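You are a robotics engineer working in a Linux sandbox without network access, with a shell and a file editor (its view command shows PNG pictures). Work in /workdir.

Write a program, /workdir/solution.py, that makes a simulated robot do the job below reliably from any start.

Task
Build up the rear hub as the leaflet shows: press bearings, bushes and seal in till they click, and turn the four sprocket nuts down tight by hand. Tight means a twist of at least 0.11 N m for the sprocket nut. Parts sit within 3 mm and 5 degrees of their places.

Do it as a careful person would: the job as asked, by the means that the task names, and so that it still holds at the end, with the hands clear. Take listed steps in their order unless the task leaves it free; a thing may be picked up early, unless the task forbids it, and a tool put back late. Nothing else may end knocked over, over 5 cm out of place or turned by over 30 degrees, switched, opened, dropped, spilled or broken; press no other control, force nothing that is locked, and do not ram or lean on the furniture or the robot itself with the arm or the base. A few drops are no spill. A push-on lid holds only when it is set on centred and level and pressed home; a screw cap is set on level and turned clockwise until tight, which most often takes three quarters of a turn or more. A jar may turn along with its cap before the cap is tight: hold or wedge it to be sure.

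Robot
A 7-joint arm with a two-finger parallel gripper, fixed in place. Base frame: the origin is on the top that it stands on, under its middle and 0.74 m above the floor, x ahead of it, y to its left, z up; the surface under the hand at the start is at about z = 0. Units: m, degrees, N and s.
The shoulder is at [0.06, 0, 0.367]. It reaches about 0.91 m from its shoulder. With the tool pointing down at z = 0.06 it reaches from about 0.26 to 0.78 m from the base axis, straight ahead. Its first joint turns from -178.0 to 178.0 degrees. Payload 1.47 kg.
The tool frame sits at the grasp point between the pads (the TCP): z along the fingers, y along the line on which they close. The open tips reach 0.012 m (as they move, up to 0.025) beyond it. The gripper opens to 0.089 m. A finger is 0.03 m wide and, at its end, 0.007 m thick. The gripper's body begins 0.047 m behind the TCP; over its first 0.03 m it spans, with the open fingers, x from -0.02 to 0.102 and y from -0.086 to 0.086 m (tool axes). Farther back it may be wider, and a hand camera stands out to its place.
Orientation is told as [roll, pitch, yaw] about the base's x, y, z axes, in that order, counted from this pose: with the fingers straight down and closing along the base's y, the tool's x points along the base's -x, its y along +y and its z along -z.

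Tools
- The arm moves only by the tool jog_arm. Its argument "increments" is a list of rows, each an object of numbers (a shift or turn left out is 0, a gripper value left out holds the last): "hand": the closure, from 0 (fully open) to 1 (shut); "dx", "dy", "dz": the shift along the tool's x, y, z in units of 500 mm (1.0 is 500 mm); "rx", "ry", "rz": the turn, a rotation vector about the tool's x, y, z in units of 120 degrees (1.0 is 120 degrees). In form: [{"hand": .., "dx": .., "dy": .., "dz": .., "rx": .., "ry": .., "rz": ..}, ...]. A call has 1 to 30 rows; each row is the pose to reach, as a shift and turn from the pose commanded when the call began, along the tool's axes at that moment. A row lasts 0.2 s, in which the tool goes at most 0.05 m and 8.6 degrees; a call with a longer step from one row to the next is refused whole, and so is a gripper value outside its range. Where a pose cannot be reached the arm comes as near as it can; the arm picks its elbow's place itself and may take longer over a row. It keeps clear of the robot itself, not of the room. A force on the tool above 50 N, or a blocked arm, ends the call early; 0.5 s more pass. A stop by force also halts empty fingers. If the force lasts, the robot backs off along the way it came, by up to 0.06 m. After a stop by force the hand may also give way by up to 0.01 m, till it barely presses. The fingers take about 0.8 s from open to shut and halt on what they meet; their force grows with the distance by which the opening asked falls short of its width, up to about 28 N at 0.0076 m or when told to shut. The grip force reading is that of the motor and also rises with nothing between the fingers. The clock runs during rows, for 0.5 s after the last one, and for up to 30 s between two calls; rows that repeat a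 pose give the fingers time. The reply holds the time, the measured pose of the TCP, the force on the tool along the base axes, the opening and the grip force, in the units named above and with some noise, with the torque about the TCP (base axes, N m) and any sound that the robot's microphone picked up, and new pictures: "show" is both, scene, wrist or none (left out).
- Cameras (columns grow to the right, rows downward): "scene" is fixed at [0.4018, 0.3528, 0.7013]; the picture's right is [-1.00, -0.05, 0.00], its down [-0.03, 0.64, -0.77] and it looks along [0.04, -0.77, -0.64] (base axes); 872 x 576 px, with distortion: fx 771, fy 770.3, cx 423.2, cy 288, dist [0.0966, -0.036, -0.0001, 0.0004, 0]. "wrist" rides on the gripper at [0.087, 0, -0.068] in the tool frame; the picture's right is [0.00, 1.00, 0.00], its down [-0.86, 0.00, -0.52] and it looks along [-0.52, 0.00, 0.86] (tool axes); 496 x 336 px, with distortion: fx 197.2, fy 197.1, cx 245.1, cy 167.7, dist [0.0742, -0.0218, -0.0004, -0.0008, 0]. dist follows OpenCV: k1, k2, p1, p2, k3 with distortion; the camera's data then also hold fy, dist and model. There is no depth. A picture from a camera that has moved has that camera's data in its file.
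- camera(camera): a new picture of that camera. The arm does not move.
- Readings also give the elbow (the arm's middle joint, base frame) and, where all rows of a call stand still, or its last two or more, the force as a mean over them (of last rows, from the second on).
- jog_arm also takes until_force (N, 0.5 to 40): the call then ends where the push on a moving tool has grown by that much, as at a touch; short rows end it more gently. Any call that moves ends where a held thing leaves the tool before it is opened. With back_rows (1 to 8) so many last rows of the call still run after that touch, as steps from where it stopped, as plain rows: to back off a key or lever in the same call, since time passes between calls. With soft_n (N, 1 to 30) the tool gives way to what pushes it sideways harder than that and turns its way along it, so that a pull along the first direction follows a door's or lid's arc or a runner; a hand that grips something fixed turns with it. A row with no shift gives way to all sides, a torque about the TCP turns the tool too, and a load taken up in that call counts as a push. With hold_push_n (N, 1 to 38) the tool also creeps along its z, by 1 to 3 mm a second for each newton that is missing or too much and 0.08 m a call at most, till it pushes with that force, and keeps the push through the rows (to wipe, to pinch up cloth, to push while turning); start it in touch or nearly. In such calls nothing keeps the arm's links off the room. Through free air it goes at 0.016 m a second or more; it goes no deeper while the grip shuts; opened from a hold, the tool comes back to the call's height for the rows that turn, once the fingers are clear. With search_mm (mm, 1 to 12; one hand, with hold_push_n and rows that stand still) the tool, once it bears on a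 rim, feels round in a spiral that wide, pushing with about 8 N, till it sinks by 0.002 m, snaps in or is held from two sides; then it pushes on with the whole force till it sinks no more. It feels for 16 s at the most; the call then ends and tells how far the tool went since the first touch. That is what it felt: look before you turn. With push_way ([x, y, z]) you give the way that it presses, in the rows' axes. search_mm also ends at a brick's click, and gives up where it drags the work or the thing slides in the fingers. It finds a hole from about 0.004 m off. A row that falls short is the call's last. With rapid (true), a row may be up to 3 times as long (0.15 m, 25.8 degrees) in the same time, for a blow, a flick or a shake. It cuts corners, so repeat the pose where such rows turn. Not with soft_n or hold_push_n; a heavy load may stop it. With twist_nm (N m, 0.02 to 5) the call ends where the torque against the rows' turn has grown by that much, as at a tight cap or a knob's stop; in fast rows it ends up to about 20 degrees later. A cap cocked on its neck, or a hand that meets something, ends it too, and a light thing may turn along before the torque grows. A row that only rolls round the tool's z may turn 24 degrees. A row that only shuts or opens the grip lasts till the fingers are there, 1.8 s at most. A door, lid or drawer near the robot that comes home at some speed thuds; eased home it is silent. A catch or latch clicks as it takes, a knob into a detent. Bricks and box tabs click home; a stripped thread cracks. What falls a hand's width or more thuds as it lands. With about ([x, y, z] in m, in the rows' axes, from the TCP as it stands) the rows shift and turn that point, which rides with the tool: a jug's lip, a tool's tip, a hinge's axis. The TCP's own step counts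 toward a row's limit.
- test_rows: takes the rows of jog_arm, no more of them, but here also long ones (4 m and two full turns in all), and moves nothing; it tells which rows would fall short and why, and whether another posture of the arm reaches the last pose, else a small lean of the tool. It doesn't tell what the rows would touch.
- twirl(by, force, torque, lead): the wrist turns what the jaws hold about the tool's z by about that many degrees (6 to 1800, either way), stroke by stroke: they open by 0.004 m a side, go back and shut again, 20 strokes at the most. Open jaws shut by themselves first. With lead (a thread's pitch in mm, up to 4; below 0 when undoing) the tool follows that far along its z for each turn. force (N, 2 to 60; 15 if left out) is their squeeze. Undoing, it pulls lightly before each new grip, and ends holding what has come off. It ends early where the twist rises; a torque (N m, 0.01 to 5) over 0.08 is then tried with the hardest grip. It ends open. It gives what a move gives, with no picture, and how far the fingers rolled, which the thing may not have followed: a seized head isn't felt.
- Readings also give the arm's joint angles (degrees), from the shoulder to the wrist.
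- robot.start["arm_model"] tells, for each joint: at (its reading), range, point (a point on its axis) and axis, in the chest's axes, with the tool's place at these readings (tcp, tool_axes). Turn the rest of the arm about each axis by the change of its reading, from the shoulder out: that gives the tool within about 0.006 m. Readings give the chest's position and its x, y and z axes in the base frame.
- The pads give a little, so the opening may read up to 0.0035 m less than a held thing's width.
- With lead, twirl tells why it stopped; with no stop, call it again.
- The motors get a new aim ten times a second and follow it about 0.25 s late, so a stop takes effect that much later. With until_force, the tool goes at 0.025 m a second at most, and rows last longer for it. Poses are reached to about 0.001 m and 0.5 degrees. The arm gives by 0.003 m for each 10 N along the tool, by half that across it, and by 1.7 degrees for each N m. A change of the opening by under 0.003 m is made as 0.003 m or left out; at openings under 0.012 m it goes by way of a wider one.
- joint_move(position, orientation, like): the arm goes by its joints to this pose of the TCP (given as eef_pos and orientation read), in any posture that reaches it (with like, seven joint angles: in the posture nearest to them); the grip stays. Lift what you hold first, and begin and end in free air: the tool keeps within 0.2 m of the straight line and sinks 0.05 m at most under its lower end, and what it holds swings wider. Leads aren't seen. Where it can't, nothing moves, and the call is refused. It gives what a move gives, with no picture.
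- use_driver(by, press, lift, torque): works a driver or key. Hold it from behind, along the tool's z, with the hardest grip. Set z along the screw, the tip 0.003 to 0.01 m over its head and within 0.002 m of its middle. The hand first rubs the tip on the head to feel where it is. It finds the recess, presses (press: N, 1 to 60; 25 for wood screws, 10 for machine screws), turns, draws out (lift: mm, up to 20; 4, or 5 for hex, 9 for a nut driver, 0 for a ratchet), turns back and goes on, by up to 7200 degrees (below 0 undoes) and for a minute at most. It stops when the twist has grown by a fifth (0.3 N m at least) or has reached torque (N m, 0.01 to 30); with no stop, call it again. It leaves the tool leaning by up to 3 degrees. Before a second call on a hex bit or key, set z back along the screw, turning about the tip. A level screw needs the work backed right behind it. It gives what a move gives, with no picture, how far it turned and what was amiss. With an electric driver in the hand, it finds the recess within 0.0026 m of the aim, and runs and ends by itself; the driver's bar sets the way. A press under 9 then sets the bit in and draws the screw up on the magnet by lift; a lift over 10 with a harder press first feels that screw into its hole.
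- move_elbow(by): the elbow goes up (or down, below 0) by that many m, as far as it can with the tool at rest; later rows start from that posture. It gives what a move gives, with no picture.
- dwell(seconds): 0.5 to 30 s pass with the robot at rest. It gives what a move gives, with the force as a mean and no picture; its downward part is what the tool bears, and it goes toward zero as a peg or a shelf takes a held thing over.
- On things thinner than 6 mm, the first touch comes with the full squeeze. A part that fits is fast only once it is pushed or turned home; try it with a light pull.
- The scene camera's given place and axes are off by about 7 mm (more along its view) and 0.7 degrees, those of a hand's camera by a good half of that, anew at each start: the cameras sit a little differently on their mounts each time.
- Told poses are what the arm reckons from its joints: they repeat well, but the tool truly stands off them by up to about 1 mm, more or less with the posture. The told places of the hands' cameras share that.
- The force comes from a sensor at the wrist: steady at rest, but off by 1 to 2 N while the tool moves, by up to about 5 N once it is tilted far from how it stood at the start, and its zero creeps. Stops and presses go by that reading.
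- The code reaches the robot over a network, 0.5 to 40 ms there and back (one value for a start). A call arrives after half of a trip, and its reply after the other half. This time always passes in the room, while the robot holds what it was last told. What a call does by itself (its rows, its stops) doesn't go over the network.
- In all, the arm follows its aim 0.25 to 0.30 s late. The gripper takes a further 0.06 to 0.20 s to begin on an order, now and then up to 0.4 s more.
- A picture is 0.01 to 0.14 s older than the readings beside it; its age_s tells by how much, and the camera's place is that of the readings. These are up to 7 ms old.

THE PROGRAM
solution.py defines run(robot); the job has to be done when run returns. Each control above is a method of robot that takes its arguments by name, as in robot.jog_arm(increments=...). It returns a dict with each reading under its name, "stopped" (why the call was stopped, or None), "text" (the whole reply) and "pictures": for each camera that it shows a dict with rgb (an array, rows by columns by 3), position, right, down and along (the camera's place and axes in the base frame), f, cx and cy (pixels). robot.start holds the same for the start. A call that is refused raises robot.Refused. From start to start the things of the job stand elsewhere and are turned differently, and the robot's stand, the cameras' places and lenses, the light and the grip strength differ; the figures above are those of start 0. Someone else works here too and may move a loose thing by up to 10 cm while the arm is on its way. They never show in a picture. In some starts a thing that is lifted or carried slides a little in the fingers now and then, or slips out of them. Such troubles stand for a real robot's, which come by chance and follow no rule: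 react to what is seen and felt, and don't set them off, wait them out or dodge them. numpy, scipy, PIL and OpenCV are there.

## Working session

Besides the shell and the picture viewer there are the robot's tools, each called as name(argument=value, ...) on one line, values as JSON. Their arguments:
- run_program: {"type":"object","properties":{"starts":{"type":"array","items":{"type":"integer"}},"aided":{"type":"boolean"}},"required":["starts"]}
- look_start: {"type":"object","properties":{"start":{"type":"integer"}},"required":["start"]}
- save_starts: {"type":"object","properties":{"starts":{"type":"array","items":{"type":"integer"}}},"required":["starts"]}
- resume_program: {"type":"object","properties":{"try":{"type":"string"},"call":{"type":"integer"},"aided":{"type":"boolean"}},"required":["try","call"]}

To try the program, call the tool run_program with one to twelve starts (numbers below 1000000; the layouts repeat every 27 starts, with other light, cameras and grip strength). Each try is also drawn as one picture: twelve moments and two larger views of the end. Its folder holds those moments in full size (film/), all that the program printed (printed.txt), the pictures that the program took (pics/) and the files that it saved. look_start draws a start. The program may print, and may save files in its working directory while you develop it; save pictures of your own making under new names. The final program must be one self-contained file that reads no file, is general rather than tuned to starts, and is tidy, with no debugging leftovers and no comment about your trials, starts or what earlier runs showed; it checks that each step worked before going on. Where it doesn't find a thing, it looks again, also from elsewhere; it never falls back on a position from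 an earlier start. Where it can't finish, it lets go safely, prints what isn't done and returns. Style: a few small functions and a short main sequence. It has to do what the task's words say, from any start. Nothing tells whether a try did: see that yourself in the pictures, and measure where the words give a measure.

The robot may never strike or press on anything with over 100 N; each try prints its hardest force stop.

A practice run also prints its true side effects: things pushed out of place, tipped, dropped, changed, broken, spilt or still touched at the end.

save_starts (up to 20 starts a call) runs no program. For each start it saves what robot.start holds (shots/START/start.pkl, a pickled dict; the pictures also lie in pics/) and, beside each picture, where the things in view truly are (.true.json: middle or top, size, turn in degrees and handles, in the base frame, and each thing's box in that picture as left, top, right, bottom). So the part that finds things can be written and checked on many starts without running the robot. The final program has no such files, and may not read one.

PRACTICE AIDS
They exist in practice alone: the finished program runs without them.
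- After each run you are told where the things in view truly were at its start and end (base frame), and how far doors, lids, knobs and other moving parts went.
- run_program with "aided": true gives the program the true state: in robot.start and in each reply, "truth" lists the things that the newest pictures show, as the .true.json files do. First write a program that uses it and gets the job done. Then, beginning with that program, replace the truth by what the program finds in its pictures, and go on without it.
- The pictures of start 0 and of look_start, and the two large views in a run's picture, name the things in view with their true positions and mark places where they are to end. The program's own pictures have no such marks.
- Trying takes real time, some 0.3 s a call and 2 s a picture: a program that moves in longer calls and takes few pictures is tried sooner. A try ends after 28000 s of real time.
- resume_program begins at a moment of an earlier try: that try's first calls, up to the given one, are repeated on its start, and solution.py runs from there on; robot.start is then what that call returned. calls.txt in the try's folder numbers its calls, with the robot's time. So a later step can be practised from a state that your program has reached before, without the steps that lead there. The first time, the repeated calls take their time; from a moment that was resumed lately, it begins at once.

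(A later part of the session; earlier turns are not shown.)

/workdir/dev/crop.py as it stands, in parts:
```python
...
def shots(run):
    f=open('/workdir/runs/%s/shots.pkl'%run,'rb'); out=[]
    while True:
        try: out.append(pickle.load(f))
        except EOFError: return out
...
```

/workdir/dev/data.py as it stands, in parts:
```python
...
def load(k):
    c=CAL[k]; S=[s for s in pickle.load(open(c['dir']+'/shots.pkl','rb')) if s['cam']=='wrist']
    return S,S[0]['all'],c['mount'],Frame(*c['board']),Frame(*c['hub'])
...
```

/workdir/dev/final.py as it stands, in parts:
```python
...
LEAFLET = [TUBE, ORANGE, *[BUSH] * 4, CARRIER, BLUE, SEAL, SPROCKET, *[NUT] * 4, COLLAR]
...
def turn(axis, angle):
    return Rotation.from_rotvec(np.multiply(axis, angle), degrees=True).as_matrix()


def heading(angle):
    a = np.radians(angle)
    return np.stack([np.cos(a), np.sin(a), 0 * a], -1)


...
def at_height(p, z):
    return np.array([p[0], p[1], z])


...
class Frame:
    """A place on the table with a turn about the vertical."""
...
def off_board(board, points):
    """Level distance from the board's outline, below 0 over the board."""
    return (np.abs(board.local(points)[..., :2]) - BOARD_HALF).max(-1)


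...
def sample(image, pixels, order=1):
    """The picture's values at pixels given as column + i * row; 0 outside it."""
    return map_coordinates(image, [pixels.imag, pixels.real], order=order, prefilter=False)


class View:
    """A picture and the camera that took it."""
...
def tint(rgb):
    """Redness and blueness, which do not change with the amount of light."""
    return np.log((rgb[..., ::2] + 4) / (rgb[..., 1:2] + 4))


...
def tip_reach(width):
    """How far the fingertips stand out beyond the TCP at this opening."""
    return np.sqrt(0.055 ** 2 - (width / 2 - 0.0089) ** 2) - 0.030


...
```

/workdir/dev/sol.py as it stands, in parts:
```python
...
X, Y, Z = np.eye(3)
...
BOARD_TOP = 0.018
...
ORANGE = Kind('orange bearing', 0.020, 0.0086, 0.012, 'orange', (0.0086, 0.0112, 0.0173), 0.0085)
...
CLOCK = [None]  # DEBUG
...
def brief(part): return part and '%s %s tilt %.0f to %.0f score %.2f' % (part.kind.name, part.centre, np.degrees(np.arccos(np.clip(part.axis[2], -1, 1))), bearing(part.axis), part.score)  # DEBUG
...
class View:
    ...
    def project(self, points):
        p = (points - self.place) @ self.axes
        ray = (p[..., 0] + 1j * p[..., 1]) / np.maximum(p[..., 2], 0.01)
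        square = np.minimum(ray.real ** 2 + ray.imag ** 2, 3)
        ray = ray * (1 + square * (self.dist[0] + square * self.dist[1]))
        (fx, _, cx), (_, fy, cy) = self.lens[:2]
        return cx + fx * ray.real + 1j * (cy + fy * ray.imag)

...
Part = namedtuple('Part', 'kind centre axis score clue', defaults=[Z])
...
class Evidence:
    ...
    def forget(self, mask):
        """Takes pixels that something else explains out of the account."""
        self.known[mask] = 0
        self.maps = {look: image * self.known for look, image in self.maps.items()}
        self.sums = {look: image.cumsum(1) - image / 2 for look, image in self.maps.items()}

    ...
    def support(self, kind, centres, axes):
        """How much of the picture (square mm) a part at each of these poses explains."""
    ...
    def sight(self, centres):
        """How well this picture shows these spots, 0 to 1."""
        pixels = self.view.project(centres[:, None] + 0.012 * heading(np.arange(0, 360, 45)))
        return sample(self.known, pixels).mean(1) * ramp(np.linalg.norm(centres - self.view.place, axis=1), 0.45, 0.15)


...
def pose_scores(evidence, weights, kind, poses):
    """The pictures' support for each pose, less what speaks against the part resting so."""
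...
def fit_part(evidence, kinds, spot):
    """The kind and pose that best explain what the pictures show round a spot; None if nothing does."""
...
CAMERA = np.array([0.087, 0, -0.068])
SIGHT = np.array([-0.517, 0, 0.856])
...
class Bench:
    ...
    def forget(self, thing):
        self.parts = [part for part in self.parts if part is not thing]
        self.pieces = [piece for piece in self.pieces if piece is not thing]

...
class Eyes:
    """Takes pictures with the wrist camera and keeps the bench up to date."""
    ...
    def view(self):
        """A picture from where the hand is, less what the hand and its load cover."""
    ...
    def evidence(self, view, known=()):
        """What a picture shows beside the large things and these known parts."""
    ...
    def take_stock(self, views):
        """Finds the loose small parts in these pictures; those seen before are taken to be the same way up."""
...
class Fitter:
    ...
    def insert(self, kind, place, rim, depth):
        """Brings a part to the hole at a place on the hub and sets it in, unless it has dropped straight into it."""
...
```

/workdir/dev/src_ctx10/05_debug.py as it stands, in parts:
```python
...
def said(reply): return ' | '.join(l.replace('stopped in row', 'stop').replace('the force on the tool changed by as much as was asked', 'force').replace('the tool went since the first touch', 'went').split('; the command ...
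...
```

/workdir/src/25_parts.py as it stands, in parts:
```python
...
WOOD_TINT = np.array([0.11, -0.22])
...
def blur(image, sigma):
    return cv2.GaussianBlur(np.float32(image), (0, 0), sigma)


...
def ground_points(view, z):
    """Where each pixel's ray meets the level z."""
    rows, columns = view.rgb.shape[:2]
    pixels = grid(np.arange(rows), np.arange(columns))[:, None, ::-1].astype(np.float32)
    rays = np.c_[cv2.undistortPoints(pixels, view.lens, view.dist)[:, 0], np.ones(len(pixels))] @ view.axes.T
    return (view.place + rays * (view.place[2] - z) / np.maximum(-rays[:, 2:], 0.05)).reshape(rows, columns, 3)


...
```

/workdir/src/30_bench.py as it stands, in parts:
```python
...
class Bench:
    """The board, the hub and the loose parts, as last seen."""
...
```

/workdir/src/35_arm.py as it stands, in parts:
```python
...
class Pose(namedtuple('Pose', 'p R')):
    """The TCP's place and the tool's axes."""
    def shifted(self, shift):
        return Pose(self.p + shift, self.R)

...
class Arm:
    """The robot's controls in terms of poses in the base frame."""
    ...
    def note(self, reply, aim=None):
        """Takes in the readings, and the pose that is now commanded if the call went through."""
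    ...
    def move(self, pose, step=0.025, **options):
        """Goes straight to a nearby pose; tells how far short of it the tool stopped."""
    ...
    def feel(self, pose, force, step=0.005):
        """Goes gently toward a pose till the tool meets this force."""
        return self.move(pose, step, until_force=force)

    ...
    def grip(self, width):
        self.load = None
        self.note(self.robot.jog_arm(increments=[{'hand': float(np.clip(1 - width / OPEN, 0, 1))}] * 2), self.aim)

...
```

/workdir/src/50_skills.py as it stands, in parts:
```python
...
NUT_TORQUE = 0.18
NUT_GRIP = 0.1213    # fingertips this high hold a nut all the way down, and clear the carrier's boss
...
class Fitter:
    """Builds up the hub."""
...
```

View /workdir/runs/038_start129/film.png

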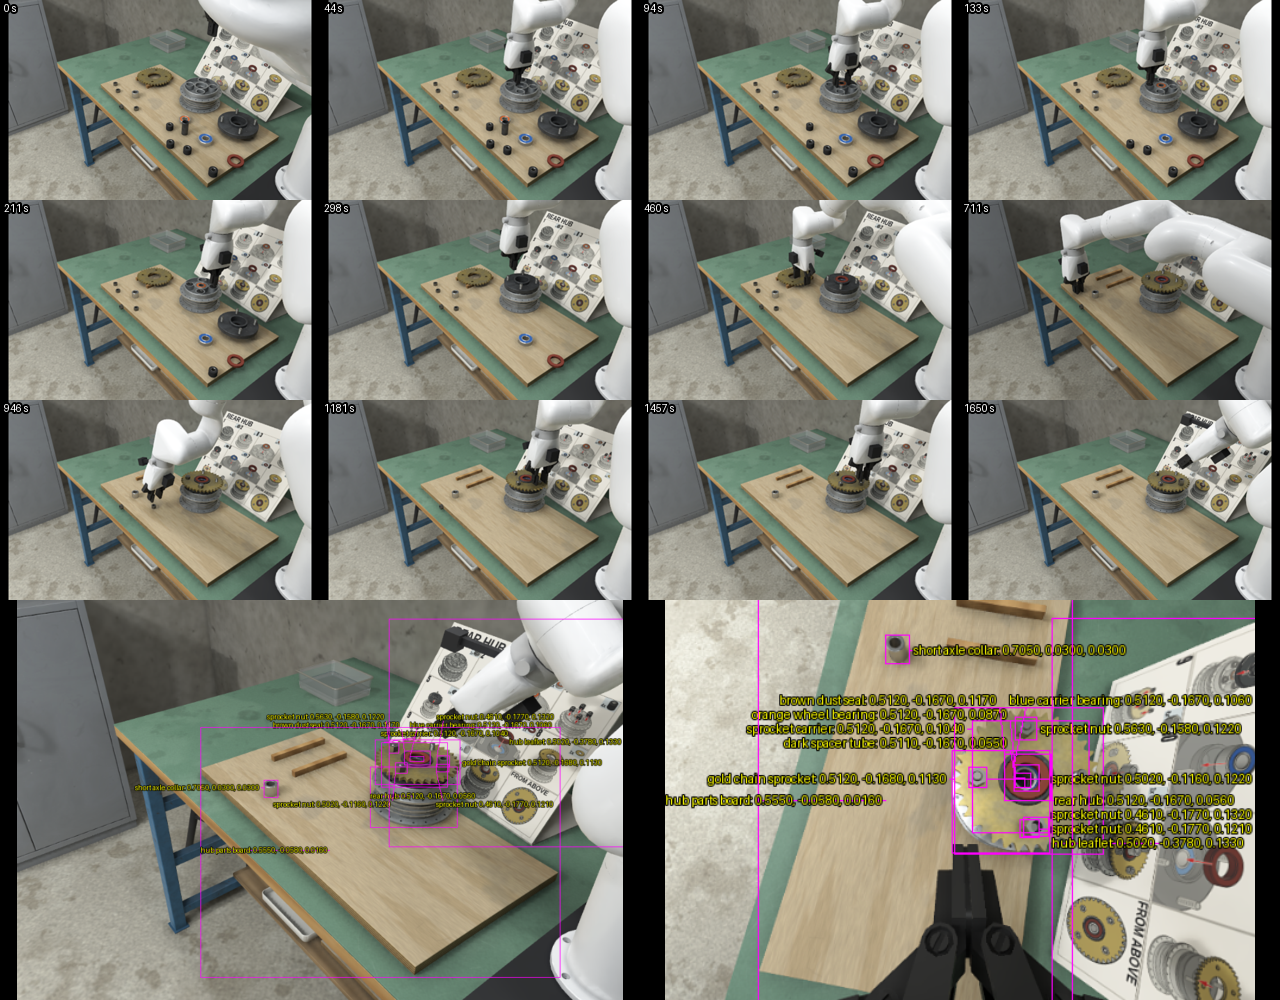

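View /workdir/runs/038_start133/film.png

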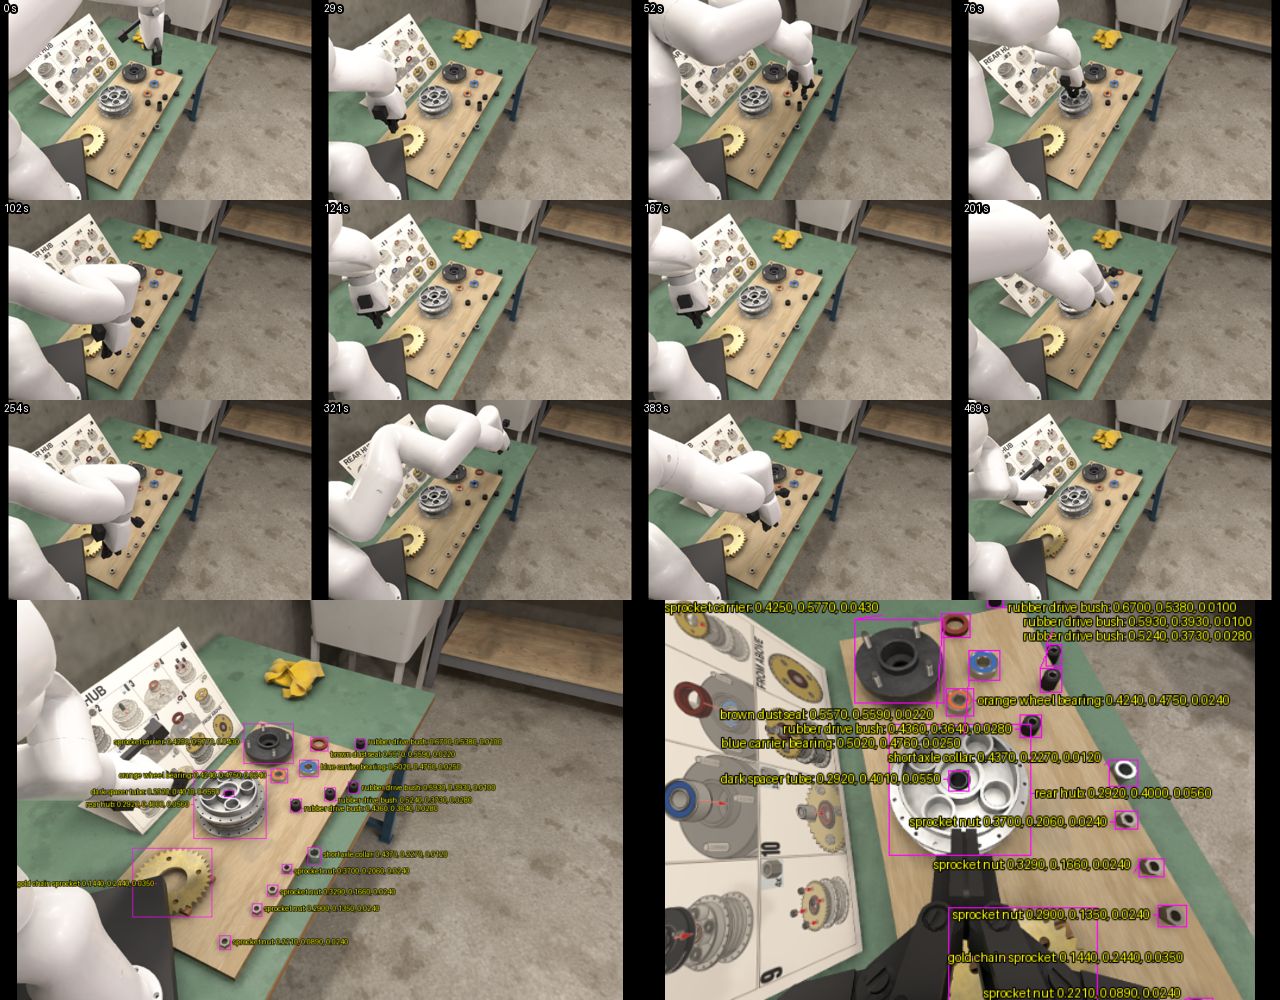

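```bash
cd /workdir; cat src/05_debug.py; cat dev/build.sh; cat dev/crop.py | head -30; grep -h -E "^ *[0-9.]+ (touch|regrip|twirl)" runs/035_start101/log.txt | sed -n '18,45p' | cut -c1-200
```

```text
np.set_printoptions(precision=4, suppress=True, linewidth=200)  # DEBUG
CLOCK = [None]  # DEBUG
def log(*words): print('%6.1f' % (CLOCK[0].reply['time'] if CLOCK[0] else 0), *[round(float(w), 4) if isinstance(w, float) else w for w in words], file=open('log.txt', 'a'))  # DEBUG
def brief(part): return part and '%s %s tilt %.0f to %.0f score %.2f' % (part.kind.name, part.centre, np.degrees(np.arccos(np.clip(part.axis[2], -1, 1))), bearing(part.axis), part.score)  # DEBUG
def said(reply): return ' | '.join(l.replace('stopped in row', 'stop').replace('the force on the tool changed by as much as was asked', 'force').replace('the tool went since the first touch', 'went').split('; the commanded')[0][:200] for l in reply['text'].split('\n') if not l.startswith(('joints allow', 'stops so far', 'mean force')) and l.split(':')[0] not in ('moment', 'time', 'eef_pos', 'orientation', 'width', 'finger_force', 'joint angles', 'elbow', 'chest position', 'chest axes'))  # DEBUG
import pickle, copy  # DEBUG
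QUICK, FIRST, RESUME, TRIAL = False, 0, None, None  # DEBUG
class Counted:  # DEBUG
    def __init__(s, r): s.r, s.n, s.start, s.Refused = r, 0, r.start, r.Refused  # DEBUG
    def __getattr__(s, name): s.n += 1; return getattr(s.r, name)  # DEBUG
def pname(piece): return {CARRIER: 'sprocket carrier', SPROCKET: 'gold'}.get(piece.kind, 'rear hub')  # DEBUG
def checkpoint(f):  # DEBUG
    b = f.bench; index = 15 - len(b.to_fit); log('==', index, b.to_fit[0].name, 'call', f.arm.robot.n)  # DEBUG
    pickle.dump((f.eyes.mount, f.sag, f.clicked, f.arm.sounds, b.board.pose, [(p in b.pieces, p.frame.pose, p.outline, p.bulk, p.middle) for p in (b.hub, b.carrier, b.sprocket)], [(LEAFLET.index(p.kind), *p[1:]) for p in b.parts]), open('state%d.pkl' % index, 'wb'))  # DEBUG
def resumed(f):  # DEBUG
    b = f.bench; f.eyes.mount, f.sag, f.clicked, f.arm.sounds, board, pieces, parts = pickle.load(open('/workdir/runs/%s/state%d.pkl' % (RESUME, FIRST), 'rb')); b.lay_out(Frame(*board))  # DEBUG
    for p, (there, pose, p.outline, p.bulk, p.middle) in zip((b.hub, b.carrier, b.sprocket), pieces): p.frame = Frame(*pose); there or b.forget(p)  # DEBUG
    b.parts = [Part(LEAFLET[p[0]], *p[1:]) for p in parts]; del b.to_fit[:FIRST]; left = f.steps()[FIRST:]; f.steps = lambda: left; f.eyes.get_bearings = lambda: None  # DEBUG
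TRUTH = [[]]  # DEBUG
def true_near(point, name=''):  # DEBUG
    T = [t for t in TRUTH[0] if name in t['name']]  # DEBUG
    if not T or point is None: return ''  # DEBUG
    t = min(T, key=lambda t: np.linalg.norm(np.array(t['centre']) - point)); return '[true %s off %s tilt %s yaw %s]' % (t['name'][-6:], ((point - np.array(t['centre'])) * 1e3).round(1), t['tilt'], t['yaw'])  # DEBUG
SHOTS = [0]  # DEBUG
def keep(pic, arm): SHOTS[0] += 1; pickle.dump(dict(pic, p=arm.pose.p, R=arm.pose.R, width=arm.width, time=arm.reply['time'], truth=TRUTH[0], load=arm.load), open('shots.pkl', 'ab'))  # DEBUG
#!/bin/bash
# usage: build.sh ['extra python lines']  -> dev/sol.py (plain) and solution.py (with extras)
cat /workdir/src/[0-9]*.py > /workdir/dev/sol.py
if [ $# -gt 0 ]; then (cat /workdir/dev/sol.py; echo; echo "$1") > /workdir/solution.py; fi
import sys,pickle,numpy as np,cv2
sys.path.insert(0,'/workdir/dev')
from sol import *
def shots(run):
    f=open('/workdir/runs/%s/shots.pkl'%run,'rb'); out=[]
    while True:
        try: out.append(pickle.load(f))
        except EOFError: return out
def crops(run,name,maxd=0.2,size=28,zoom=7):
    out=[]
    for s in shots(run):
        v=View(s)
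        for t in s['truth']:
            if name in t['name']:
                c=np.array(t['centre']); d=np.linalg.norm(c-v.place); px=v.project(c)
                x,y=int(px.real),int(px.imag)
                if d<maxd and size<x<496-size and size<y<336-size and c[2]<0.05:
                    im=cv2.resize(np.uint8(s['rgb'])[y-size:y+size,x-size:x+size],None,fx=zoom*.6,fy=zoom*.6,interpolation=cv2.INTER_CUBIC)
                    im=np.uint8(255*(im/255)**0.6)
                    cv2.putText(im,'%.0fs t%s y%s'%(s['time'],t['tilt'],t['yaw']),(2,14),0,0.5,(255,255,0),1)
                    out.append(im)
    return out
def sheet(ims,path,n=6):
    ims=ims+[np.zeros_like(ims[0])]*(-len(ims)%n)
    cv2.imwrite(path,np.vstack([np.hstack(ims[i:i+n]) for i in range(0,len(ims),n)])[...,::-1])
if __name__=='__main__':
    sheet(crops(sys.argv[1],sys.argv[2],float(sys.argv[3]))[:24],'/workdir/dev/o.png')
 691.7 regrip 0.1211 0.0291 force: [0.3, -1.1, -0.1]
 737.5 twirl 0.1192 [ 0.4 -0.6] [0.2, -1.3, 0.0] force: [0.2, -1.3, 0.0] | fingers rolled: 601.0 | strokes: 6 | stopped: the twist at the wrist rose to the torque asked for
 739.4 regrip 0.121 0.0264 force: [0.1, -1.3, 0.0]
 750.6 twirl 0.121 [0.4 0.2] [0.0, -1.3, 0.0] force: [0.0, -1.3, 0.0] | fingers rolled: 2.0 | strokes: 2 | stopped: the twist at the wrist rose to the torque asked for
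 759.7 touch off 0.3595 force: [-0.1, -1.0, 0.2] | stop 15: force
 803.3 regrip 0.1174 0.0264 force: [-0.2, -1.5, 0.2]
 852.4 twirl 0.117 [ 1.5 -0.4] [0.1, -1.2, 0.2] force: [0.1, -1.2, 0.2] | fingers rolled: 760.0 | strokes: 6
 854.5 regrip 0.1215 0.0259 force: [0.0, -1.3, 0.1]
 903.3 twirl 0.1178 [ 1.3 -0.5] [0.0, -1.2, 0.2] force: [0.0, -1.2, 0.2] | fingers rolled: 760.0 | strokes: 6
 905.1 regrip 0.1219 0.0264 force: [-0.2, -1.5, 0.3]
 958.5 twirl 0.1198 [ 0.8 -0.4] [-0.2, -1.2, 0.2] force: [-0.2, -1.2, 0.2] | fingers rolled: 614.0 | strokes: 6 | stopped: the twist at the wrist rose to the torque asked for
 960.2 regrip 0.1211 0.0264 force: [-0.3, -1.3, 0.2]
 971.4 twirl 0.121 [0.1 0.1] [-0.1, -1.3, 0.4] force: [-0.1, -1.3, 0.4] | fingers rolled: 2.0 | strokes: 2 | stopped: the twist at the wrist rose to the torque asked for
 977.6 touch off 1.9595 force: [-0.2, -1.1, 1.2] | stop 13: force
1053.6 regrip 0.1213 0.0269 force: [0.1, -1.7, 0.3]
1102.4 twirl 0.1184 [-0.6 -0.1] [-0.2, -1.2, 0.4] force: [-0.2, -1.2, 0.4] | fingers rolled: 760.0 | strokes: 6
1104.2 regrip 0.1214 0.0291 force: [-0.4, -1.3, 0.3]
1153.3 twirl 0.1178 [-0.5 -1. ] [-0.2, -1.4, 0.7] force: [-0.2, -1.4, 0.7] | fingers rolled: 760.0 | strokes: 6
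1155.2 regrip 0.1211 0.0264 force: [-0.2, -1.2, 0.6]
1209.2 twirl 0.1182 [-0.5 -0.5] [-0.1, -1.1, 0.6] force: [-0.1, -1.1, 0.6] | fingers rolled: 668.0 | strokes: 6 | stopped: the twist at the wrist rose to the torque asked for
1211.1 regrip 0.1217 0.0264 force: [-0.2, -1.1, 0.7]
1222.3 twirl 0.1215 [-0.2 -0.1] [-0.2, -1.0, 0.4] force: [-0.2, -1.0, 0.4] | fingers rolled: 2.0 | strokes: 2 | stopped: the twist at the wrist rose to the torque asked for
1228.5 touch off 1.0595 force: [-0.4, -0.6, 0.8] | stop 14: force
1466.0 regrip 0.1207 0.0275 force: [-0.5, -0.9, 0.6]
1514.8 twirl 0.1188 [-0.5  0.2] [-0.2, -0.9, 0.2] force: [-0.2, -0.9, 0.2] | fingers rolled: 760.0 | strokes: 6
1516.7 regrip 0.1219 0.0264 force: [-0.3, -1.0, 0.2]
1565.3 twirl 0.1204 [-0.2 -0.2] [-0.3, -1.0, 0.3] force: [-0.3, -1.0, 0.3] | fingers rolled: 760.0 | strokes: 6
1567.0 regrip 0.1222 0.0264 force: [-0.4, -0.9, 0.2]
```

```bash
cd /workdir/dev; cat > tr10.py <<'E'
QUICK = True
_run = run
def probe(robot):
    print(robot.start['text'][:400])
    arm = Arm(robot, Bench(Frame(0.398, -0.372, -43))); CLOCK[0] = arm
    p0, R = arm.pose.p, arm.pose.R
    print('as in the try: tips', arm.tips, 'w', arm.width, p0)
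    def touch(xy, w, R=R):
        arm.move(arm.aim.shifted((0.139 - arm.tips) * Z)); arm.grip(w)
        arm.move(Pose(at_height(xy, 0.138 + tip_reach(arm.width)), R))
        arm.feel(arm.aim.shifted((0.121 - arm.tips) * Z), 3, 0.001)
        print('touch w', w, arm.width, 'at', (at_height(xy, 0) - at_height(p0, 0)) * 1e3, 'tips', round(arm.tips, 4))
    for w in (0, 0.009, 0.012, 0.015): touch(p0, w)
    for s in (-0.0015, 0.0015):
        for w in (0.009, 0.012): touch(p0 + s * R[:, 1], w)
    for xy in (p0, np.array([0.432, -0.335, 0]) + turn(Z, 90) @ (p0 - [0.432, -0.335, 0])):
        arm.move(arm.aim.shifted((0.139 - arm.tips) * Z)); arm.grip(0.0274)
        arm.move(Pose(at_height(xy, 0.138 + tip_reach(arm.width)), R))
        arm.feel(arm.aim.shifted((NUT_GRIP - arm.tips) * Z), 4, 0.002)
        arm.note(robot.twirl(by=120, torque=NUT_TORQUE, lead=0.01))
        print('twirl w', arm.width, 'tips', arm.tips, said(arm.reply))
        arm.grip(0); print('shut', arm.width, arm.reply['finger_force']); arm.grip(0.0274)
    touch(xy, 0.012, arm.pose.R); touch(xy, 0.009, arm.pose.R)
def run(robot):
    if robot.start['time'] > 100:
        return probe(robot)
    global LEAFLET
    steps_ = Fitter.steps
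    Fitter.steps = lambda self: steps_(self)[:6]
    _run(robot)
E
./build.sh "$(cat tr10.py)"
```

```text
(no output)
```

resume_program(try="038_start126", call=371, aided=true)

```text
start 126: the program ran to its end; ended at 859 s after 54 calls; force stops 0; side effects: hub carrier is still touched; picture: runs/039_start126/film.png
truly, at the start (base frame, m): rear hub middle [0.432, -0.335, 0.056], turned -43.0 degrees; dark spacer tube middle [0.228, -0.403, 0.043], turned -156.0 degrees; sprocket carrier middle [0.61, -0.467, 0.043], turned -43.0 degrees; short axle collar middle [0.143, -0.401, 0.014], turned -42.0 degrees; gold chain sprocket middle [0.275, -0.189, 0.035], turned -43.0 degrees; orange wheel bearing middle [0.396, -0.459, 0.024], turned 50.0 degrees; rubber drive bush middle [0.3, -0.525, 0.01], turned -112.0 degrees; rubber drive bush middle [0.354, -0.542, 0.028], turned -138.0 degrees; rubber drive bush middle [0.474, -0.583, 0.028], turned -62.0 degrees; rubber drive bush middle [0.544, -0.679, 0.028], turned -57.0 degrees; blue carrier bearing middle [0.51, -0.545, 0.025], turned -43.0 degrees; brown dust seal middle [0.596, -0.636, 0.019], turned -170.0 degrees; sprocket nut middle [0.12, -0.266, 0.024], turned -43.0 degrees; sprocket nut middle [0.164, -0.327, 0.024], turned 33.0 degrees; sprocket nut middle [0.204, -0.344, 0.024], turned -43.0 degrees; sprocket nut middle [0.256, -0.45, 0.024], turned 115.0 degrees
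truly, at the end (base frame, m): rear hub middle [0.432, -0.335, 0.056], turned -43.0 degrees; sprocket carrier middle [0.432, -0.335, 0.104], turned -43.0 degrees; short axle collar middle [0.143, -0.401, 0.014], turned -42.0 degrees; gold chain sprocket middle [0.432, -0.335, 0.112], turned -133.0 degrees; orange wheel bearing middle [0.432, -0.335, 0.087], turned 79.0 degrees; blue carrier bearing middle [0.432, -0.335, 0.105], turned -36.0 degrees; brown dust seal middle [0.432, -0.335, 0.116], turned -85.0 degrees; sprocket nut middle [0.12, -0.266, 0.024], turned -43.0 degrees; sprocket nut middle [0.164, -0.327, 0.024], turned 33.0 degrees; sprocket nut middle [0.204, -0.344, 0.024], turned -43.0 degrees; sprocket nut middle [0.484, -0.333, 0.121], turned 123.0 degrees; hub parts board middle [0.398, -0.372, 0.016], turned -43.0 degrees; hub leaflet middle [0.635, -0.171, 0.133], turned -49.0 degrees
time: 765.5
eef_pos: [0.4856, -0.3318, 0.1531]
orientation: [0.1, -0.1, 138.4]
force: [-0.7, 0.4, 0.7]
moment: [-0.02, -0.07, 0.0]
width: 0.0088
finger_force: 0.2
joint angles: [-24.5, 27.6, -14.4, 111.5, 9.6, 42.2, -2.9]
elbow: [0.2189, -0.087, 0.6031]
joints allow a turn about the tool's z of: [210.0, -210.0]
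chest position: [-0.0, 0.0, 0.3671]
chest axes: [[1.0, 0.0, 0.0], [0.0, 1.0, 0.0], [0.0
as in the try: tips 0.12828440003064823 w 0.0088 [ 0.4856 -0.3318  0.1531]
touch w 0 0.0 at [0. 0. 0.] tips 0.1283
touch w 0.009 0.0101 at [0. 0. 0.] tips 0.1278
touch w 0.012 0.0132 at [0. 0. 0.] tips 0.1262
touch w 0.015 0.016 at [0. 0. 0.] tips 0.1264
touch w 0.009 0.008 at [0.9959 1.1217 0.    ] tips 0.1283
touch w 0.012 0.012 at [0.9959 1.1217 0.    ] tips 0.1285
touch w 0.009 0.0092 at [-0.9959 -1.1217  0.    ] tips 0.1271
touch w 0.012 0.012 at [-0.9959 -1.1217  0.    ] tips 0.1265
twirl w 0.0288 tips 0.12167569095913591 force: [-0.6, -0.1, 0.1] | fingers rolled: 0.0 | strokes: 2 | stopped: the twist at the wrist rose to the torque asked for
shut 0.0189 28.4
twirl w 0.016 tips 0.12220736412936728 force: [-0.7, -0.1, 0.1] | fingers rolled: 120.0 | strokes: 2
shut 0.0097 27.7
touch w 0.012 0.0124 at [-56.8  50.4   0. ] tips 0.1268
touch w 0.009 0.008 at [-56.8  50.4   0. ] tips 0.1285
```

run_program(starts=[125,133,134], aided=true)

```text
start 125: the program ran to its end; ended at 289 s after 172 calls; force stops 0; side effects: none; picture: runs/040_start125/film.png
truly, at the start (base frame, m): rear hub middle [0.393, -0.314, 0.056], turned -45.0 degrees; dark spacer tube middle [0.439, -0.583, 0.043], turned -178.0 degrees; sprocket carrier middle [0.566, -0.452, 0.043], turned -45.0 degrees; short axle collar middle [0.31, -0.523, 0.03], turned 48.0 degrees; gold chain sprocket middle [0.241, -0.162, 0.035], turned -45.0 degrees; orange wheel bearing middle [0.411, -0.473, 0.024], turned -45.0 degrees; rubber drive bush middle [0.346, -0.465, 0.028], turned -81.0 degrees; rubber drive bush middle [0.368, -0.528, 0.028], turned 127.0 degrees; rubber drive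 bush middle [0.392, -0.606, 0.028], turned -104.0 degrees; rubber drive bush middle [0.513, -0.67, 0.01], turned 35.0 degrees; blue carrier bearing middle [0.464, -0.526, 0.025], turned -45.0 degrees; brown dust seal middle [0.547, -0.592, 0.022], turned -78.0 degrees; sprocket nut middle [0.052, -0.28, 0.009], turned -84.0 degrees; sprocket nut middle [0.167, -0.307, 0.024], turned 21.0 degrees; sprocket nut middle [0.115, -0.381, 0.006], turned -108.0 degrees; sprocket nut middle [0.205, -0.355, 0.024], turned -45.0 degrees
truly, at the end (base frame, m): rear hub middle [0.393, -0.314, 0.056], turned -45.0 degrees; dark spacer tube middle [0.393, -0.314, 0.055], turned -166.0 degrees; sprocket carrier middle [0.566, -0.452, 0.043], turned -45.0 degrees; short axle collar middle [0.31, -0.523, 0.03], turned 48.0 degrees; gold chain sprocket middle [0.241, -0.162, 0.035], turned -45.0 degrees; orange wheel bearing middle [0.393, -0.314, 0.087], turned -36.0 degrees; rubber drive bush middle [0.393, -0.271, 0.085], turned -65.0 degrees; rubber drive bush middle [0.35, -0.314, 0.085], turned 140.0 degrees; rubber drive bush middle [0.393, -0.357, 0.085], turned -82.0 degrees; rubber drive bush middle [0.436, -0.314, 0.085], turned 29.0 degrees; blue carrier bearing middle [0.464, -0.526, 0.025], turned -45.0 degrees; brown dust seal middle [0.547, -0.592, 0.022], turned -78.0 degrees; sprocket nut middle [0.052, -0.28, 0.009], turned -84.0 degrees; sprocket nut middle [0.167, -0.307, 0.024], turned 21.0 degrees; sprocket nut middle [0.115, -0.381, 0.006], turned -108.0 degrees; sprocket nut middle [0.205, -0.355, 0.024], turned -45.0 degrees
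Not done: carrier, blue bearing, dust seal, sprocket, sprocket nut, sprocket nut, sprocket nut, sprocket nut, axle collar

start 133: the program ran to its end; ended at 285 s after 183 calls; force stops 0; side effects: none; picture: runs/040_start133/film.png
truly, at the start (base frame, m): rear hub middle [0.292, 0.4, 0.056], turned 47.0 degrees; dark spacer tube middle [0.477, 0.314, 0.043], turned -147.0 degrees; sprocket carrier middle [0.425, 0.577, 0.043], turned 47.0 degrees; short axle collar middle [0.437, 0.227, 0.012], turned 3.0 degrees; gold chain sprocket middle [0.144, 0.244, 0.035], turned 47.0 degrees; orange wheel bearing middle [0.45, 0.422, 0.024], turned 47.0 degrees; rubber drive bush middle [0.436, 0.364, 0.028], turned 95.0 degrees; rubber drive bush middle [0.524, 0.373, 0.028], turned -118.0 degrees; rubber drive bush middle [0.593, 0.393, 0.01], turned 52.0 degrees; rubber drive bush middle [0.67, 0.538, 0.01], turned -135.0 degrees; blue carrier bearing middle [0.502, 0.476, 0.025], turned 47.0 degrees; brown dust seal middle [0.557, 0.559, 0.022], turned -135.0 degrees; sprocket nut middle [0.221, 0.089, 0.024], turned 47.0 degrees; sprocket nut middle [0.29, 0.135, 0.024], turned -9.0 degrees; sprocket nut middle [0.329, 0.166, 0.024], turned -164.0 degrees; sprocket nut middle [0.37, 0.206, 0.024], turned -56.0 degrees
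truly, at the end (base frame, m): rear hub middle [0.292, 0.4, 0.056], turned 47.0 degrees; dark spacer tube middle [0.291, 0.4, 0.055], turned -139.0 degrees; sprocket carrier middle [0.425, 0.577, 0.043], turned 47.0 degrees; short axle collar middle [0.437, 0.227, 0.012], turned 3.0 degrees; gold chain sprocket middle [0.144, 0.244, 0.035], turned 47.0 degrees; orange wheel bearing middle [0.292, 0.4, 0.087], turned 60.0 degrees; rubber drive bush middle [0.291, 0.443, 0.085], turned 110.0 degrees; rubber drive bush middle [0.249, 0.399, 0.085], turned -96.0 degrees; rubber drive bush middle [0.293, 0.357, 0.085], turned 151.0 degrees; rubber drive bush middle [0.335, 0.401, 0.085], turned -121.0 degrees; blue carrier bearing middle [0.502, 0.476, 0.025], turned 47.0 degrees; brown dust seal middle [0.557, 0.559, 0.022], turned -135.0 degrees; sprocket nut middle [0.221, 0.089, 0.024], turned 47.0 degrees; sprocket nut middle [0.29, 0.135, 0.024], turned -9.0 degrees; sprocket nut middle [0.33, 0.166, 0.024], turned -164.0 degrees; sprocket nut middle [0.37, 0.206, 0.024], turned -56.0 degrees
Not done: carrier, blue bearing, dust seal, sprocket, sprocket nut, sprocket nut, sprocket nut, sprocket nut, axle collar

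start 134: the program ran to its end; ended at 313 s after 208 calls; force stops 0; side effects: none; picture: runs/040_start134/film.png
truly, at the start (base frame, m): rear hub middle [0.593, 0.036, 0.056], turned -176.0 degrees; dark spacer tube middle [0.442, -0.147, 0.043], turned 107.0 degrees; sprocket carrier middle [0.762, 0.035, 0.043], turned 0.0 degrees; short axle collar middle [0.387, -0.163, 0.03], turned -81.0 degrees; gold chain sprocket middle [0.327, 0.011, 0.035], turned 0.0 degrees; orange wheel bearing middle [0.635, -0.087, 0.024], turned 148.0 degrees; rubber drive bush middle [0.623, -0.196, 0.028], turned -88.0 degrees; rubber drive bush middle [0.696, -0.157, 0.028], turned 0.0 degrees; rubber drive bush middle [0.756, -0.19, 0.028], turned -127.0 degrees; rubber drive bush middle [0.858, -0.186, 0.028], turned 22.0 degrees; blue carrier bearing middle [0.741, -0.09, 0.025], turned 0.0 degrees; brown dust seal middle [0.842, -0.09, 0.022], turned -51.0 degrees; sprocket nut middle [0.266, -0.151, 0.024], turned 0.0 degrees; sprocket nut middle [0.339, -0.227, 0.006], turned 146.0 degrees; sprocket nut middle [0.398, -0.209, 0.006], turned -119.0 degrees; sprocket nut middle [0.446, -0.213, 0.006], turned -147.0 degrees
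truly, at the end (base frame, m): rear hub middle [0.593, 0.036, 0.056], turned -176.0 degrees; dark spacer tube middle [0.592, 0.036, 0.055], turned 168.0 degrees; sprocket carrier middle [0.762, 0.035, 0.043], turned 0.0 degrees; short axle collar middle [0.387, -0.163, 0.03], turned -81.0 degrees; gold chain sprocket middle [0.327, 0.011, 0.035], turned 0.0 degrees; orange wheel bearing middle [0.593, 0.036, 0.087], turned -171.0 degrees; rubber drive bush middle [0.621, 0.068, 0.085], turned -68.0 degrees; rubber drive bush middle [0.561, 0.064, 0.085], turned 17.0 degrees; rubber drive bush middle [0.565, 0.003, 0.085], turned -102.0 degrees; rubber drive bush middle [0.625, 0.008, 0.085], turned 39.0 degrees; blue carrier bearing middle [0.742, -0.09, 0.025], turned 0.0 degrees; brown dust seal middle [0.843, -0.09, 0.022], turned -51.0 degrees; sprocket nut middle [0.266, -0.15, 0.024], turned 0.0 degrees; sprocket nut middle [0.339, -0.227, 0.006], turned 146.0 degrees; sprocket nut middle [0.398, -0.209, 0.006], turned -119.0 degrees; sprocket nut middle [0.446, -0.213, 0.006], turned -147.0 degrees
Trying again: the spacer tube is not where it was
Not done: carrier, blue bearing, dust seal, sprocket, sprocket nut, sprocket nut, sprocket nut, sprocket nut, axle collar
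```

```bash
cd /workdir
cat runs/038_start133/pics/053_wrist.json 2>/dev/null | head -c 900; ls runs/038_start133/pics | grep png | tr '\n' ' ' | cut -c1-900; echo; sed -n 46,130p runs/038_start133/calls.txt | grep camera | tr '\n' ';'; head -24 runs/040_start133/log.txt | cut -c1-170
```

```text
000_scene.png 000_wrist.png 004_wrist.png 006_wrist.png 009_wrist.png 011_wrist.png 013_wrist.png 016_wrist.png 018_wrist.png 020_wrist.png 022_wrist.png 025_wrist.png 027_wrist.png 030_wrist.png 042_wrist.png 051_wrist.png 066_wrist.png 070_wrist.png 073_wrist.png 075_wrist.png 078_wrist.png 080_wrist.png 082_wrist.png 084_wrist.png 088_wrist.png 090_wrist.png 092_wrist.png 094_wrist.png 097_wrist.png 099_wrist.png 101_wrist.png 103_wrist.png 106_wrist.png 108_wrist.png 112_wrist.png 114_wrist.png 117_wrist.png 119_wrist.png 123_wrist.png 125_wrist.png 127_wrist.png 129_wrist.png 131_wrist.png 133_wrist.png 137_wrist.png 139_wrist.png 141_wrist.png 143_wrist.png 145_wrist.png 147_wrist.png 150_wrist.png 152_wrist.png 154_wrist.png 156_wrist.png 160_wrist.png 162_wrist.png 164_wrist.png 167_wrist.png 170_wrist.png 172_wrist.png 175_wrist.png 177_wrist.png 179_wrist.png 181_wrist.png 184_

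54 84.0 s camera;57 86.8 s camera;60 90.1 s camera;62 91.4 s camera;64 92.9 s camera;66 94.4 s camera;68 95.9 s camera;70 97.4 s camera;73 103.3 s camera;75 104.7 s camera;77 106.2 s camera;79 107.7 s camera;81 109.2 s camera;83 110.6 s camera;85 111.9 s camera;87 114.1 s camera;89 115.7 s camera;91 117.0 s camera;94 126.5 s camera;96 129.8 s camera;98 134.1 s camera;100 137.1 s camera;103 144.2 s camera;105 145.7 s camera;107 147.2 s camera;109 148.7 s camera;111 150.2 s camera;113 151.5 s camera;116 157.3 s camera;118 158.7 s camera;120 160.2 s camera;122 161.6 s camera;124 163.1 s camera;126 164.6 s camera;128 166.6 s camera;130 167.9 s camera;   5.6 hub roughly 0.6441 [ 0.2944  0.3992 46.272 ] [0. 0. 0. 0. 0. 0.]
  25.1 calibrated [ 0.2922  0.4002 46.6985] [ 0.3289  0.3661 46.5833] [-3.7024  0.7227 -0.9757  0.1454  0.2125 -0.2688]
  28.4 locate gold 0.9097 [-0.3485 -0.5053  0.0197] yaw 46.6029 [true rocket off [  0.4  -0.3 -35. ] tilt 0 yaw 47.0]
  31.3 locate sprocket carrier 0.7313 [-0.2423 -0.041   0.1472] yaw 46.7305 [true arrier off [  0.3   0.4 -43. ] tilt 0 yaw 47.0]
  31.3    blue bearing [0.5016 0.4768 0.025 ] tilt 0 to 0 score 0.42
  31.3    orange bearing [0.4505 0.4223 0.024 ] tilt 0 to 0 score 0.30
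  31.3    dust seal [0.558  0.5591 0.022 ] tilt 0 to 0 score 0.72
  31.3    axle collar [0.4379 0.2264 0.012 ] tilt 0 to 0 score 1.22
  31.3    drive bush [0.5932 0.3935 0.01  ] tilt 0 to 0 score 1.19
  31.3    drive bush [0.6705 0.5388 0.01  ] tilt 0 to 0 score 1.15
  31.3    drive bush [0.5236 0.3734 0.028 ] tilt 0 to 0 score 1.06
  31.3    drive bush [0.4361 0.3646 0.028 ] tilt 0 to 0 score 1.13
  31.3    sprocket nut [0.3705 0.2063 0.0235] tilt 0 to 0 score 1.05
  31.3    sprocket nut [0.3297 0.1665 0.0235] tilt 0 to 0 score 0.97
  31.3    sprocket nut [0.221  0.089  0.0235] tilt 0 to 0 score 0.82
  31.3    spacer tube [0.4766 0.315  0.043 ] tilt 0 to 0 score 1.10
  31.3    sprocket nut [0.291  0.1349 0.0235] tilt 0 to 0 score 0.68
  31.3 == 0 spacer tube call 23
  37.2 confirm rear hub 0.7245 [ 0.0455  0.6297 -0.0542] yaw 46.6443 [true ar hub off [  0.3   0.8 -56. ] tilt 0 yaw 47.0]
  43.6 touch off 0.2249 force: [-0.3, -0.3, 0.7] | stop 15: force
  44.3 grasp [0.    0.    0.038] facing 0.0 tilt 0.0 0.035 None
  50.2 refit 1 spacer tube [0.476  0.3142 0.043 ] tilt 0 to 0 score 1.58 [-0.6 -0.8  0. ] [true r tube off [-1.   0.2  0. ] tilt 0 yaw -147.0]
  55.8 closed w 0.0221 27.9 [0.2, 0.1, 0.2]
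  60.4 confirm rear hub 0.7087 [ 0.1136 -0.5464  0.0798] yaw 46.7241 [true ar hub off [  0.4   0.3 -56. ] tilt 0 yaw 47.0]
```

```bash
cd /workdir/dev; cat > replay.py <<'E'
import sys,json,pickle,glob,numpy as np,cv2
sys.path.insert(0,'/workdir/dev')
import sol
from sol import *
sol.log=lambda *a: print(*a)
def picture(run,n):
    j=json.load(open('/workdir/runs/%s/pics/%03d_wrist.json'%(run,n)))
    j['rgb']=cv2.imread('/workdir/runs/%s/pics/%03d_wrist.png'%(run,n))[...,::-1]
    return j
class FakeArm:
    def __init__(s,bench): s.bench,s.load,s.width,s.robot=bench,None,0.0,s; s.reply={'time':0}
    def camera(s,camera): return {'pictures':{'wrist':s.pic}}
    def at(s,pic,width=0.0):
        s.pic,s.width=pic,width
        C=np.c_[pic['right'],pic['down'],pic['along']]; T=np.c_[Y,np.cross(SIGHT,Y),SIGHT]
        R=C@T.T; s.pose=Pose(np.array(pic['position'])-R@CAMERA,R)
sol.keep=lambda *a: None
def setup(state_run,index):
    mount,sag,clicked,sounds,board,pieces,parts=pickle.load(open('/workdir/runs/%s/state%d.pkl'%(state_run,index),'rb'))
    b=Bench(Frame(*board))
    for p,(there,pose,p.outline,p.bulk,p.middle) in zip((b.hub,b.carrier,b.sprocket),pieces): p.frame=Frame(*pose); there or b.forget(p)
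    b.parts=[Part(LEAFLET[p[0]],*p[1:]) for p in parts]; del b.to_fit[:index]
    arm=FakeArm(b); eyes=Eyes(arm); eyes.mount=mount
    return b,arm,eyes
def views(eyes,run,ns,width=0.0):
    out=[]
    for n in ns: eyes.arm.at(picture(run,n),width); out.append(eyes.view())
    return out
E
./build.sh; cat > t133.py <<'E'
from replay import *
b,arm,eyes=setup('040_start133',1)
vs=views(eyes,'038_start133',[88,90,92,94,97,99,101,103,106,108][:0]+[88,90,92,94,97,99]+[101,103,106,108])
spot=np.array([0.424,0.475,0.024])
ev=[eyes.evidence(v) for v in vs]
print([round(float(e.sight(spot[None])[0]),2) for e in ev])
tiles=[]
for v,e in zip(vs,ev):
    px=v.project(spot); x,y=int(px.real),int(px.imag)
    if 30<x<466 and 30<y<306:
        a=np.uint8(v.rgb)[y-30:y+30,x-30:x+30]; m=np.uint8(127+127*e.maps['orange'])[y-30:y+30,x-30:x+30]
        tiles.append(cv2.resize(np.vstack([a,np.dstack([m]*3)]),None,fx=3,fy=3,interpolation=cv2.INTER_NEAREST))
cv2.imwrite('o.png',np.hstack(tiles)[...,::-1])
sights=np.array([e.sight(spot[None])[0] for e in ev]); best=np.argsort(-sights)[:4]; w=sights[best]/sights[best].sum()
print('score at truth',pose_scores([ev[i] for i in best],w,ORANGE,np.array([[0.4245,0.475,BOARD_TOP,0,0]]))/(4*400))
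print([ev[i].support(ORANGE,spot[None],Z[None])/1600 for i in best])
print(brief(fit_part(ev,[ORANGE],spot)))
eyes.take_stock(vs)
E
OMP_NUM_THREADS=1 python t133.py; cd ..; for k in "orange bearing" "blue bearing" "dust seal" "axle collar"; do echo $k; grep -h -E "^ *[0-9.]+    $k" runs/03[4-9]*/log.txt runs/04*/log.txt | awk '{print $NF}' | sort -n | awk '{a[NR]=$1} END{print NR, a[1],a[2],a[3],a[int(NR*.1)],a[int(NR*.5)],a[NR]}';  grep -h -E "refit [0-9] $k" runs/03[4-9]*/log.txt runs/04*/log.txt | sed -E 's/.*score ([0-9.]+).*/\1/' | sort -n | awk '{a[NR]=$1} END{print NR, a[1],a[2],a[3],a[int(NR*.1)],a[int(NR*.5)],a[NR]}'; done
```

```text
[0.0, 0.0, 0.45, 0.55, 0.45, 0.0, 0.0, 0.64, 0.0, 0.0]
score at truth [0.1992]
[array([0.2885]), array([0.1489]), array([0.0268]), array([0.3092])]
None
   blue bearing [0.5027 0.4772 0.025 ] tilt 0 to 0 score 0.43
   dust seal [0.5575 0.5595 0.022 ] tilt 0 to 0 score 0.64
   axle collar [0.438  0.2263 0.012 ] tilt 0 to 0 score 1.15
   drive bush [0.6706 0.5389 0.01  ] tilt 0 to 0 score 1.21
   drive bush [0.5933 0.3934 0.01  ] tilt 0 to 0 score 1.19
   drive bush [0.5241 0.3733 0.028 ] tilt 0 to 0 score 1.18
   sprocket nut [0.3301 0.1662 0.0235] tilt 0 to 0 score 1.22
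   sprocket nut [0.3707 0.2061 0.0235] tilt 0 to 0 score 1.43
   drive bush [0.4362 0.3646 0.028 ] tilt 0 to 0 score 1.27
   axle collar [0.4261 0.472  0.03  ] tilt 0 to 0 score 0.66
   sprocket nut [0.2905 0.1345 0.0235] tilt 0 to 0 score 0.98
   sprocket nut [0.2207 0.0891 0.0235] tilt 0 to 0 score 0.88
orange bearing
45 0.28 0.29 0.30 0.30 0.38 0.48
42 0.29 0.30 0.31 0.31 0.34 0.40
blue bearing
70 0.33 0.33 0.34 0.36 0.43 0.51
34 0.34 0.35 0.35 0.35 0.37 0.42
dust seal
81 0.49 0.57 0.59 0.65 0.74 0.83
93 0.43 0.50 0.55 0.60 0.68 0.77
axle collar
96 0.29 0.31 0.31 0.64 0.92 1.22
89 0.29 0.31 0.52 0.55 0.92 1.32
```

View /workdir/dev/o.png

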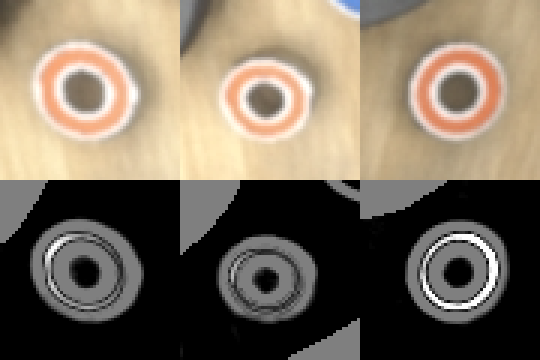

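```bash
cd /workdir/dev; cat > st_tint.py <<'E'
from replay import *
from crop import shots
import os
rows={'orange':[],'brown':[],'blue':[]}
for run in sorted(glob.glob('/workdir/runs/03[4-7]_*')+glob.glob('/workdir/runs/040_*')+glob.glob('/workdir/runs/030_*')):
    r=os.path.basename(run)
    if not os.path.exists(run+'/state0.pkl'): continue
    b,arm,eyes=setup(r,0)
    for s in shots(r)[:30]:
        v=View(s,eyes.mount)
        top=None
        for t in s['truth']:
            for name,rad,h in (('orange',0.0143,0.006),('brown',0.0187,0.004),('blue',0.0165,0.007)):
                c=np.array(t['centre'])
                if name in t['name'] and c[2]<0.03 and t['tilt'] in (0,180) and np.linalg.norm(c-v.place)<0.33:
                    pts=c+h*Z+rad*heading(np.arange(0,360,20)); px=v.project(pts)
                    if px.real.min()<5 or px.real.max()>490 or px.imag.min()<5 or px.imag.max()>230: continue
                    rgb=blur(v.rgb,0.6); tints=tint(rgb); light=rgb.mean(2)
                    if top is None:
                        top=(off_board(b.board,ground_points(v,BOARD_TOP))<0)&(v.shown>0)
                        top&=np.linalg.norm(tints-WOOD_TINT,axis=2)<0.2
                    if top.sum()<500: continue
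                    w=np.median(tints[top],0); L=np.median(light[top])
                    tt=np.median([sample(tints[...,i],px) for i in (0,1)],1)-w
                    rows[name].append((int(r.split('start')[1]),*tt,np.median(sample(light,px))/L,L,np.linalg.norm(c-v.place)))
pickle.dump(rows,open('tints.pkl','wb'))
for k,a in rows.items():
    a=np.array(a); print(k,len(a)); print(np.percentile(a[:,1:],[0,2,10,50,90,98,100],axis=0).round(2))
import matplotlib; matplotlib.use('Agg'); import matplotlib.pyplot as plt
f,ax=plt.subplots(1,2,figsize=(12,5))
for k,a in rows.items():
    a=np.array(a); ax[0].plot(a[:,1],a[:,2],'.',color=k); ax[1].plot(a[:,1],a[:,3],'.',color=k)
plt.savefig('o.png')
E
OMP_NUM_THREADS=1 python st_tint.py 2>&1 | tail -30
```

```text
Traceback (most recent call last):
  File "/workdir/dev/st_tint.py", line 8, in <module>
    b,arm,eyes=setup(r,0)
               ~~~~~^^^^^
  File "/workdir/dev/replay.py", line 19, in setup
    mount,sag,clicked,sounds,board,pieces,parts=pickle.load(open('/workdir/runs/%s/state%d.pkl'%(state_run,index),'rb'))
    ^^^^^^^^^^^^^^^^^^^^^^^^^^^^^^^^^^^^^^^^^^^
ValueError: not enough values to unpack (expected 7, got 4)
```

```bash
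cd /workdir/dev; sed -i "s#+glob.glob('/workdir/runs/030_\*')##" st_tint.py; OMP_NUM_THREADS=1 python st_tint.py 2>&1 | tail -30
```

```text
orange 257
[[ -0.1   -0.43   0.23 103.1    0.16]
 [  0.27  -0.42   0.68 120.6    0.17]
 [  0.36  -0.37   0.77 128.6    0.17]
 [  0.43  -0.21   0.9  150.27   0.27]
 [  0.53  -0.11   0.98 173.68   0.31]
 [  0.56  -0.05   1.05 181.97   0.32]
 [  0.58   0.15   1.13 194.4    0.33]]
brown 131
[[  0.39  -0.02   0.4   67.63   0.13]
 [  0.44  -0.01   0.48  90.24   0.15]
 [  0.48   0.01   0.53 118.48   0.19]
 [  0.54   0.03   0.64 145.35   0.27]
 [  0.57   0.06   0.74 164.76   0.31]
 [  0.58   0.07   0.98 174.74   0.32]
 [  0.6    0.08   1.27 180.9    0.32]]
blue 287
[[ -0.68   0.08   0.2  103.1    0.14]
 [ -0.63   0.57   0.6  111.87   0.15]
 [ -0.59   0.62   0.69 126.32   0.16]
 [ -0.52   0.67   0.82 145.83   0.26]
 [ -0.44   0.72   0.9  166.76   0.29]
 [ -0.4    0.74   0.96 177.11   0.3 ]
 [ -0.06   0.78   1.17 209.46   0.32]]
Traceback (most recent call last):
  File "/workdir/dev/st_tint.py", line 29, in <module>
    import matplotlib; matplotlib.use('Agg'); import matplotlib.pyplot as plt
    ^^^^^^^^^^^^^^^^^
ModuleNotFoundError: No module named 'matplotlib'
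```

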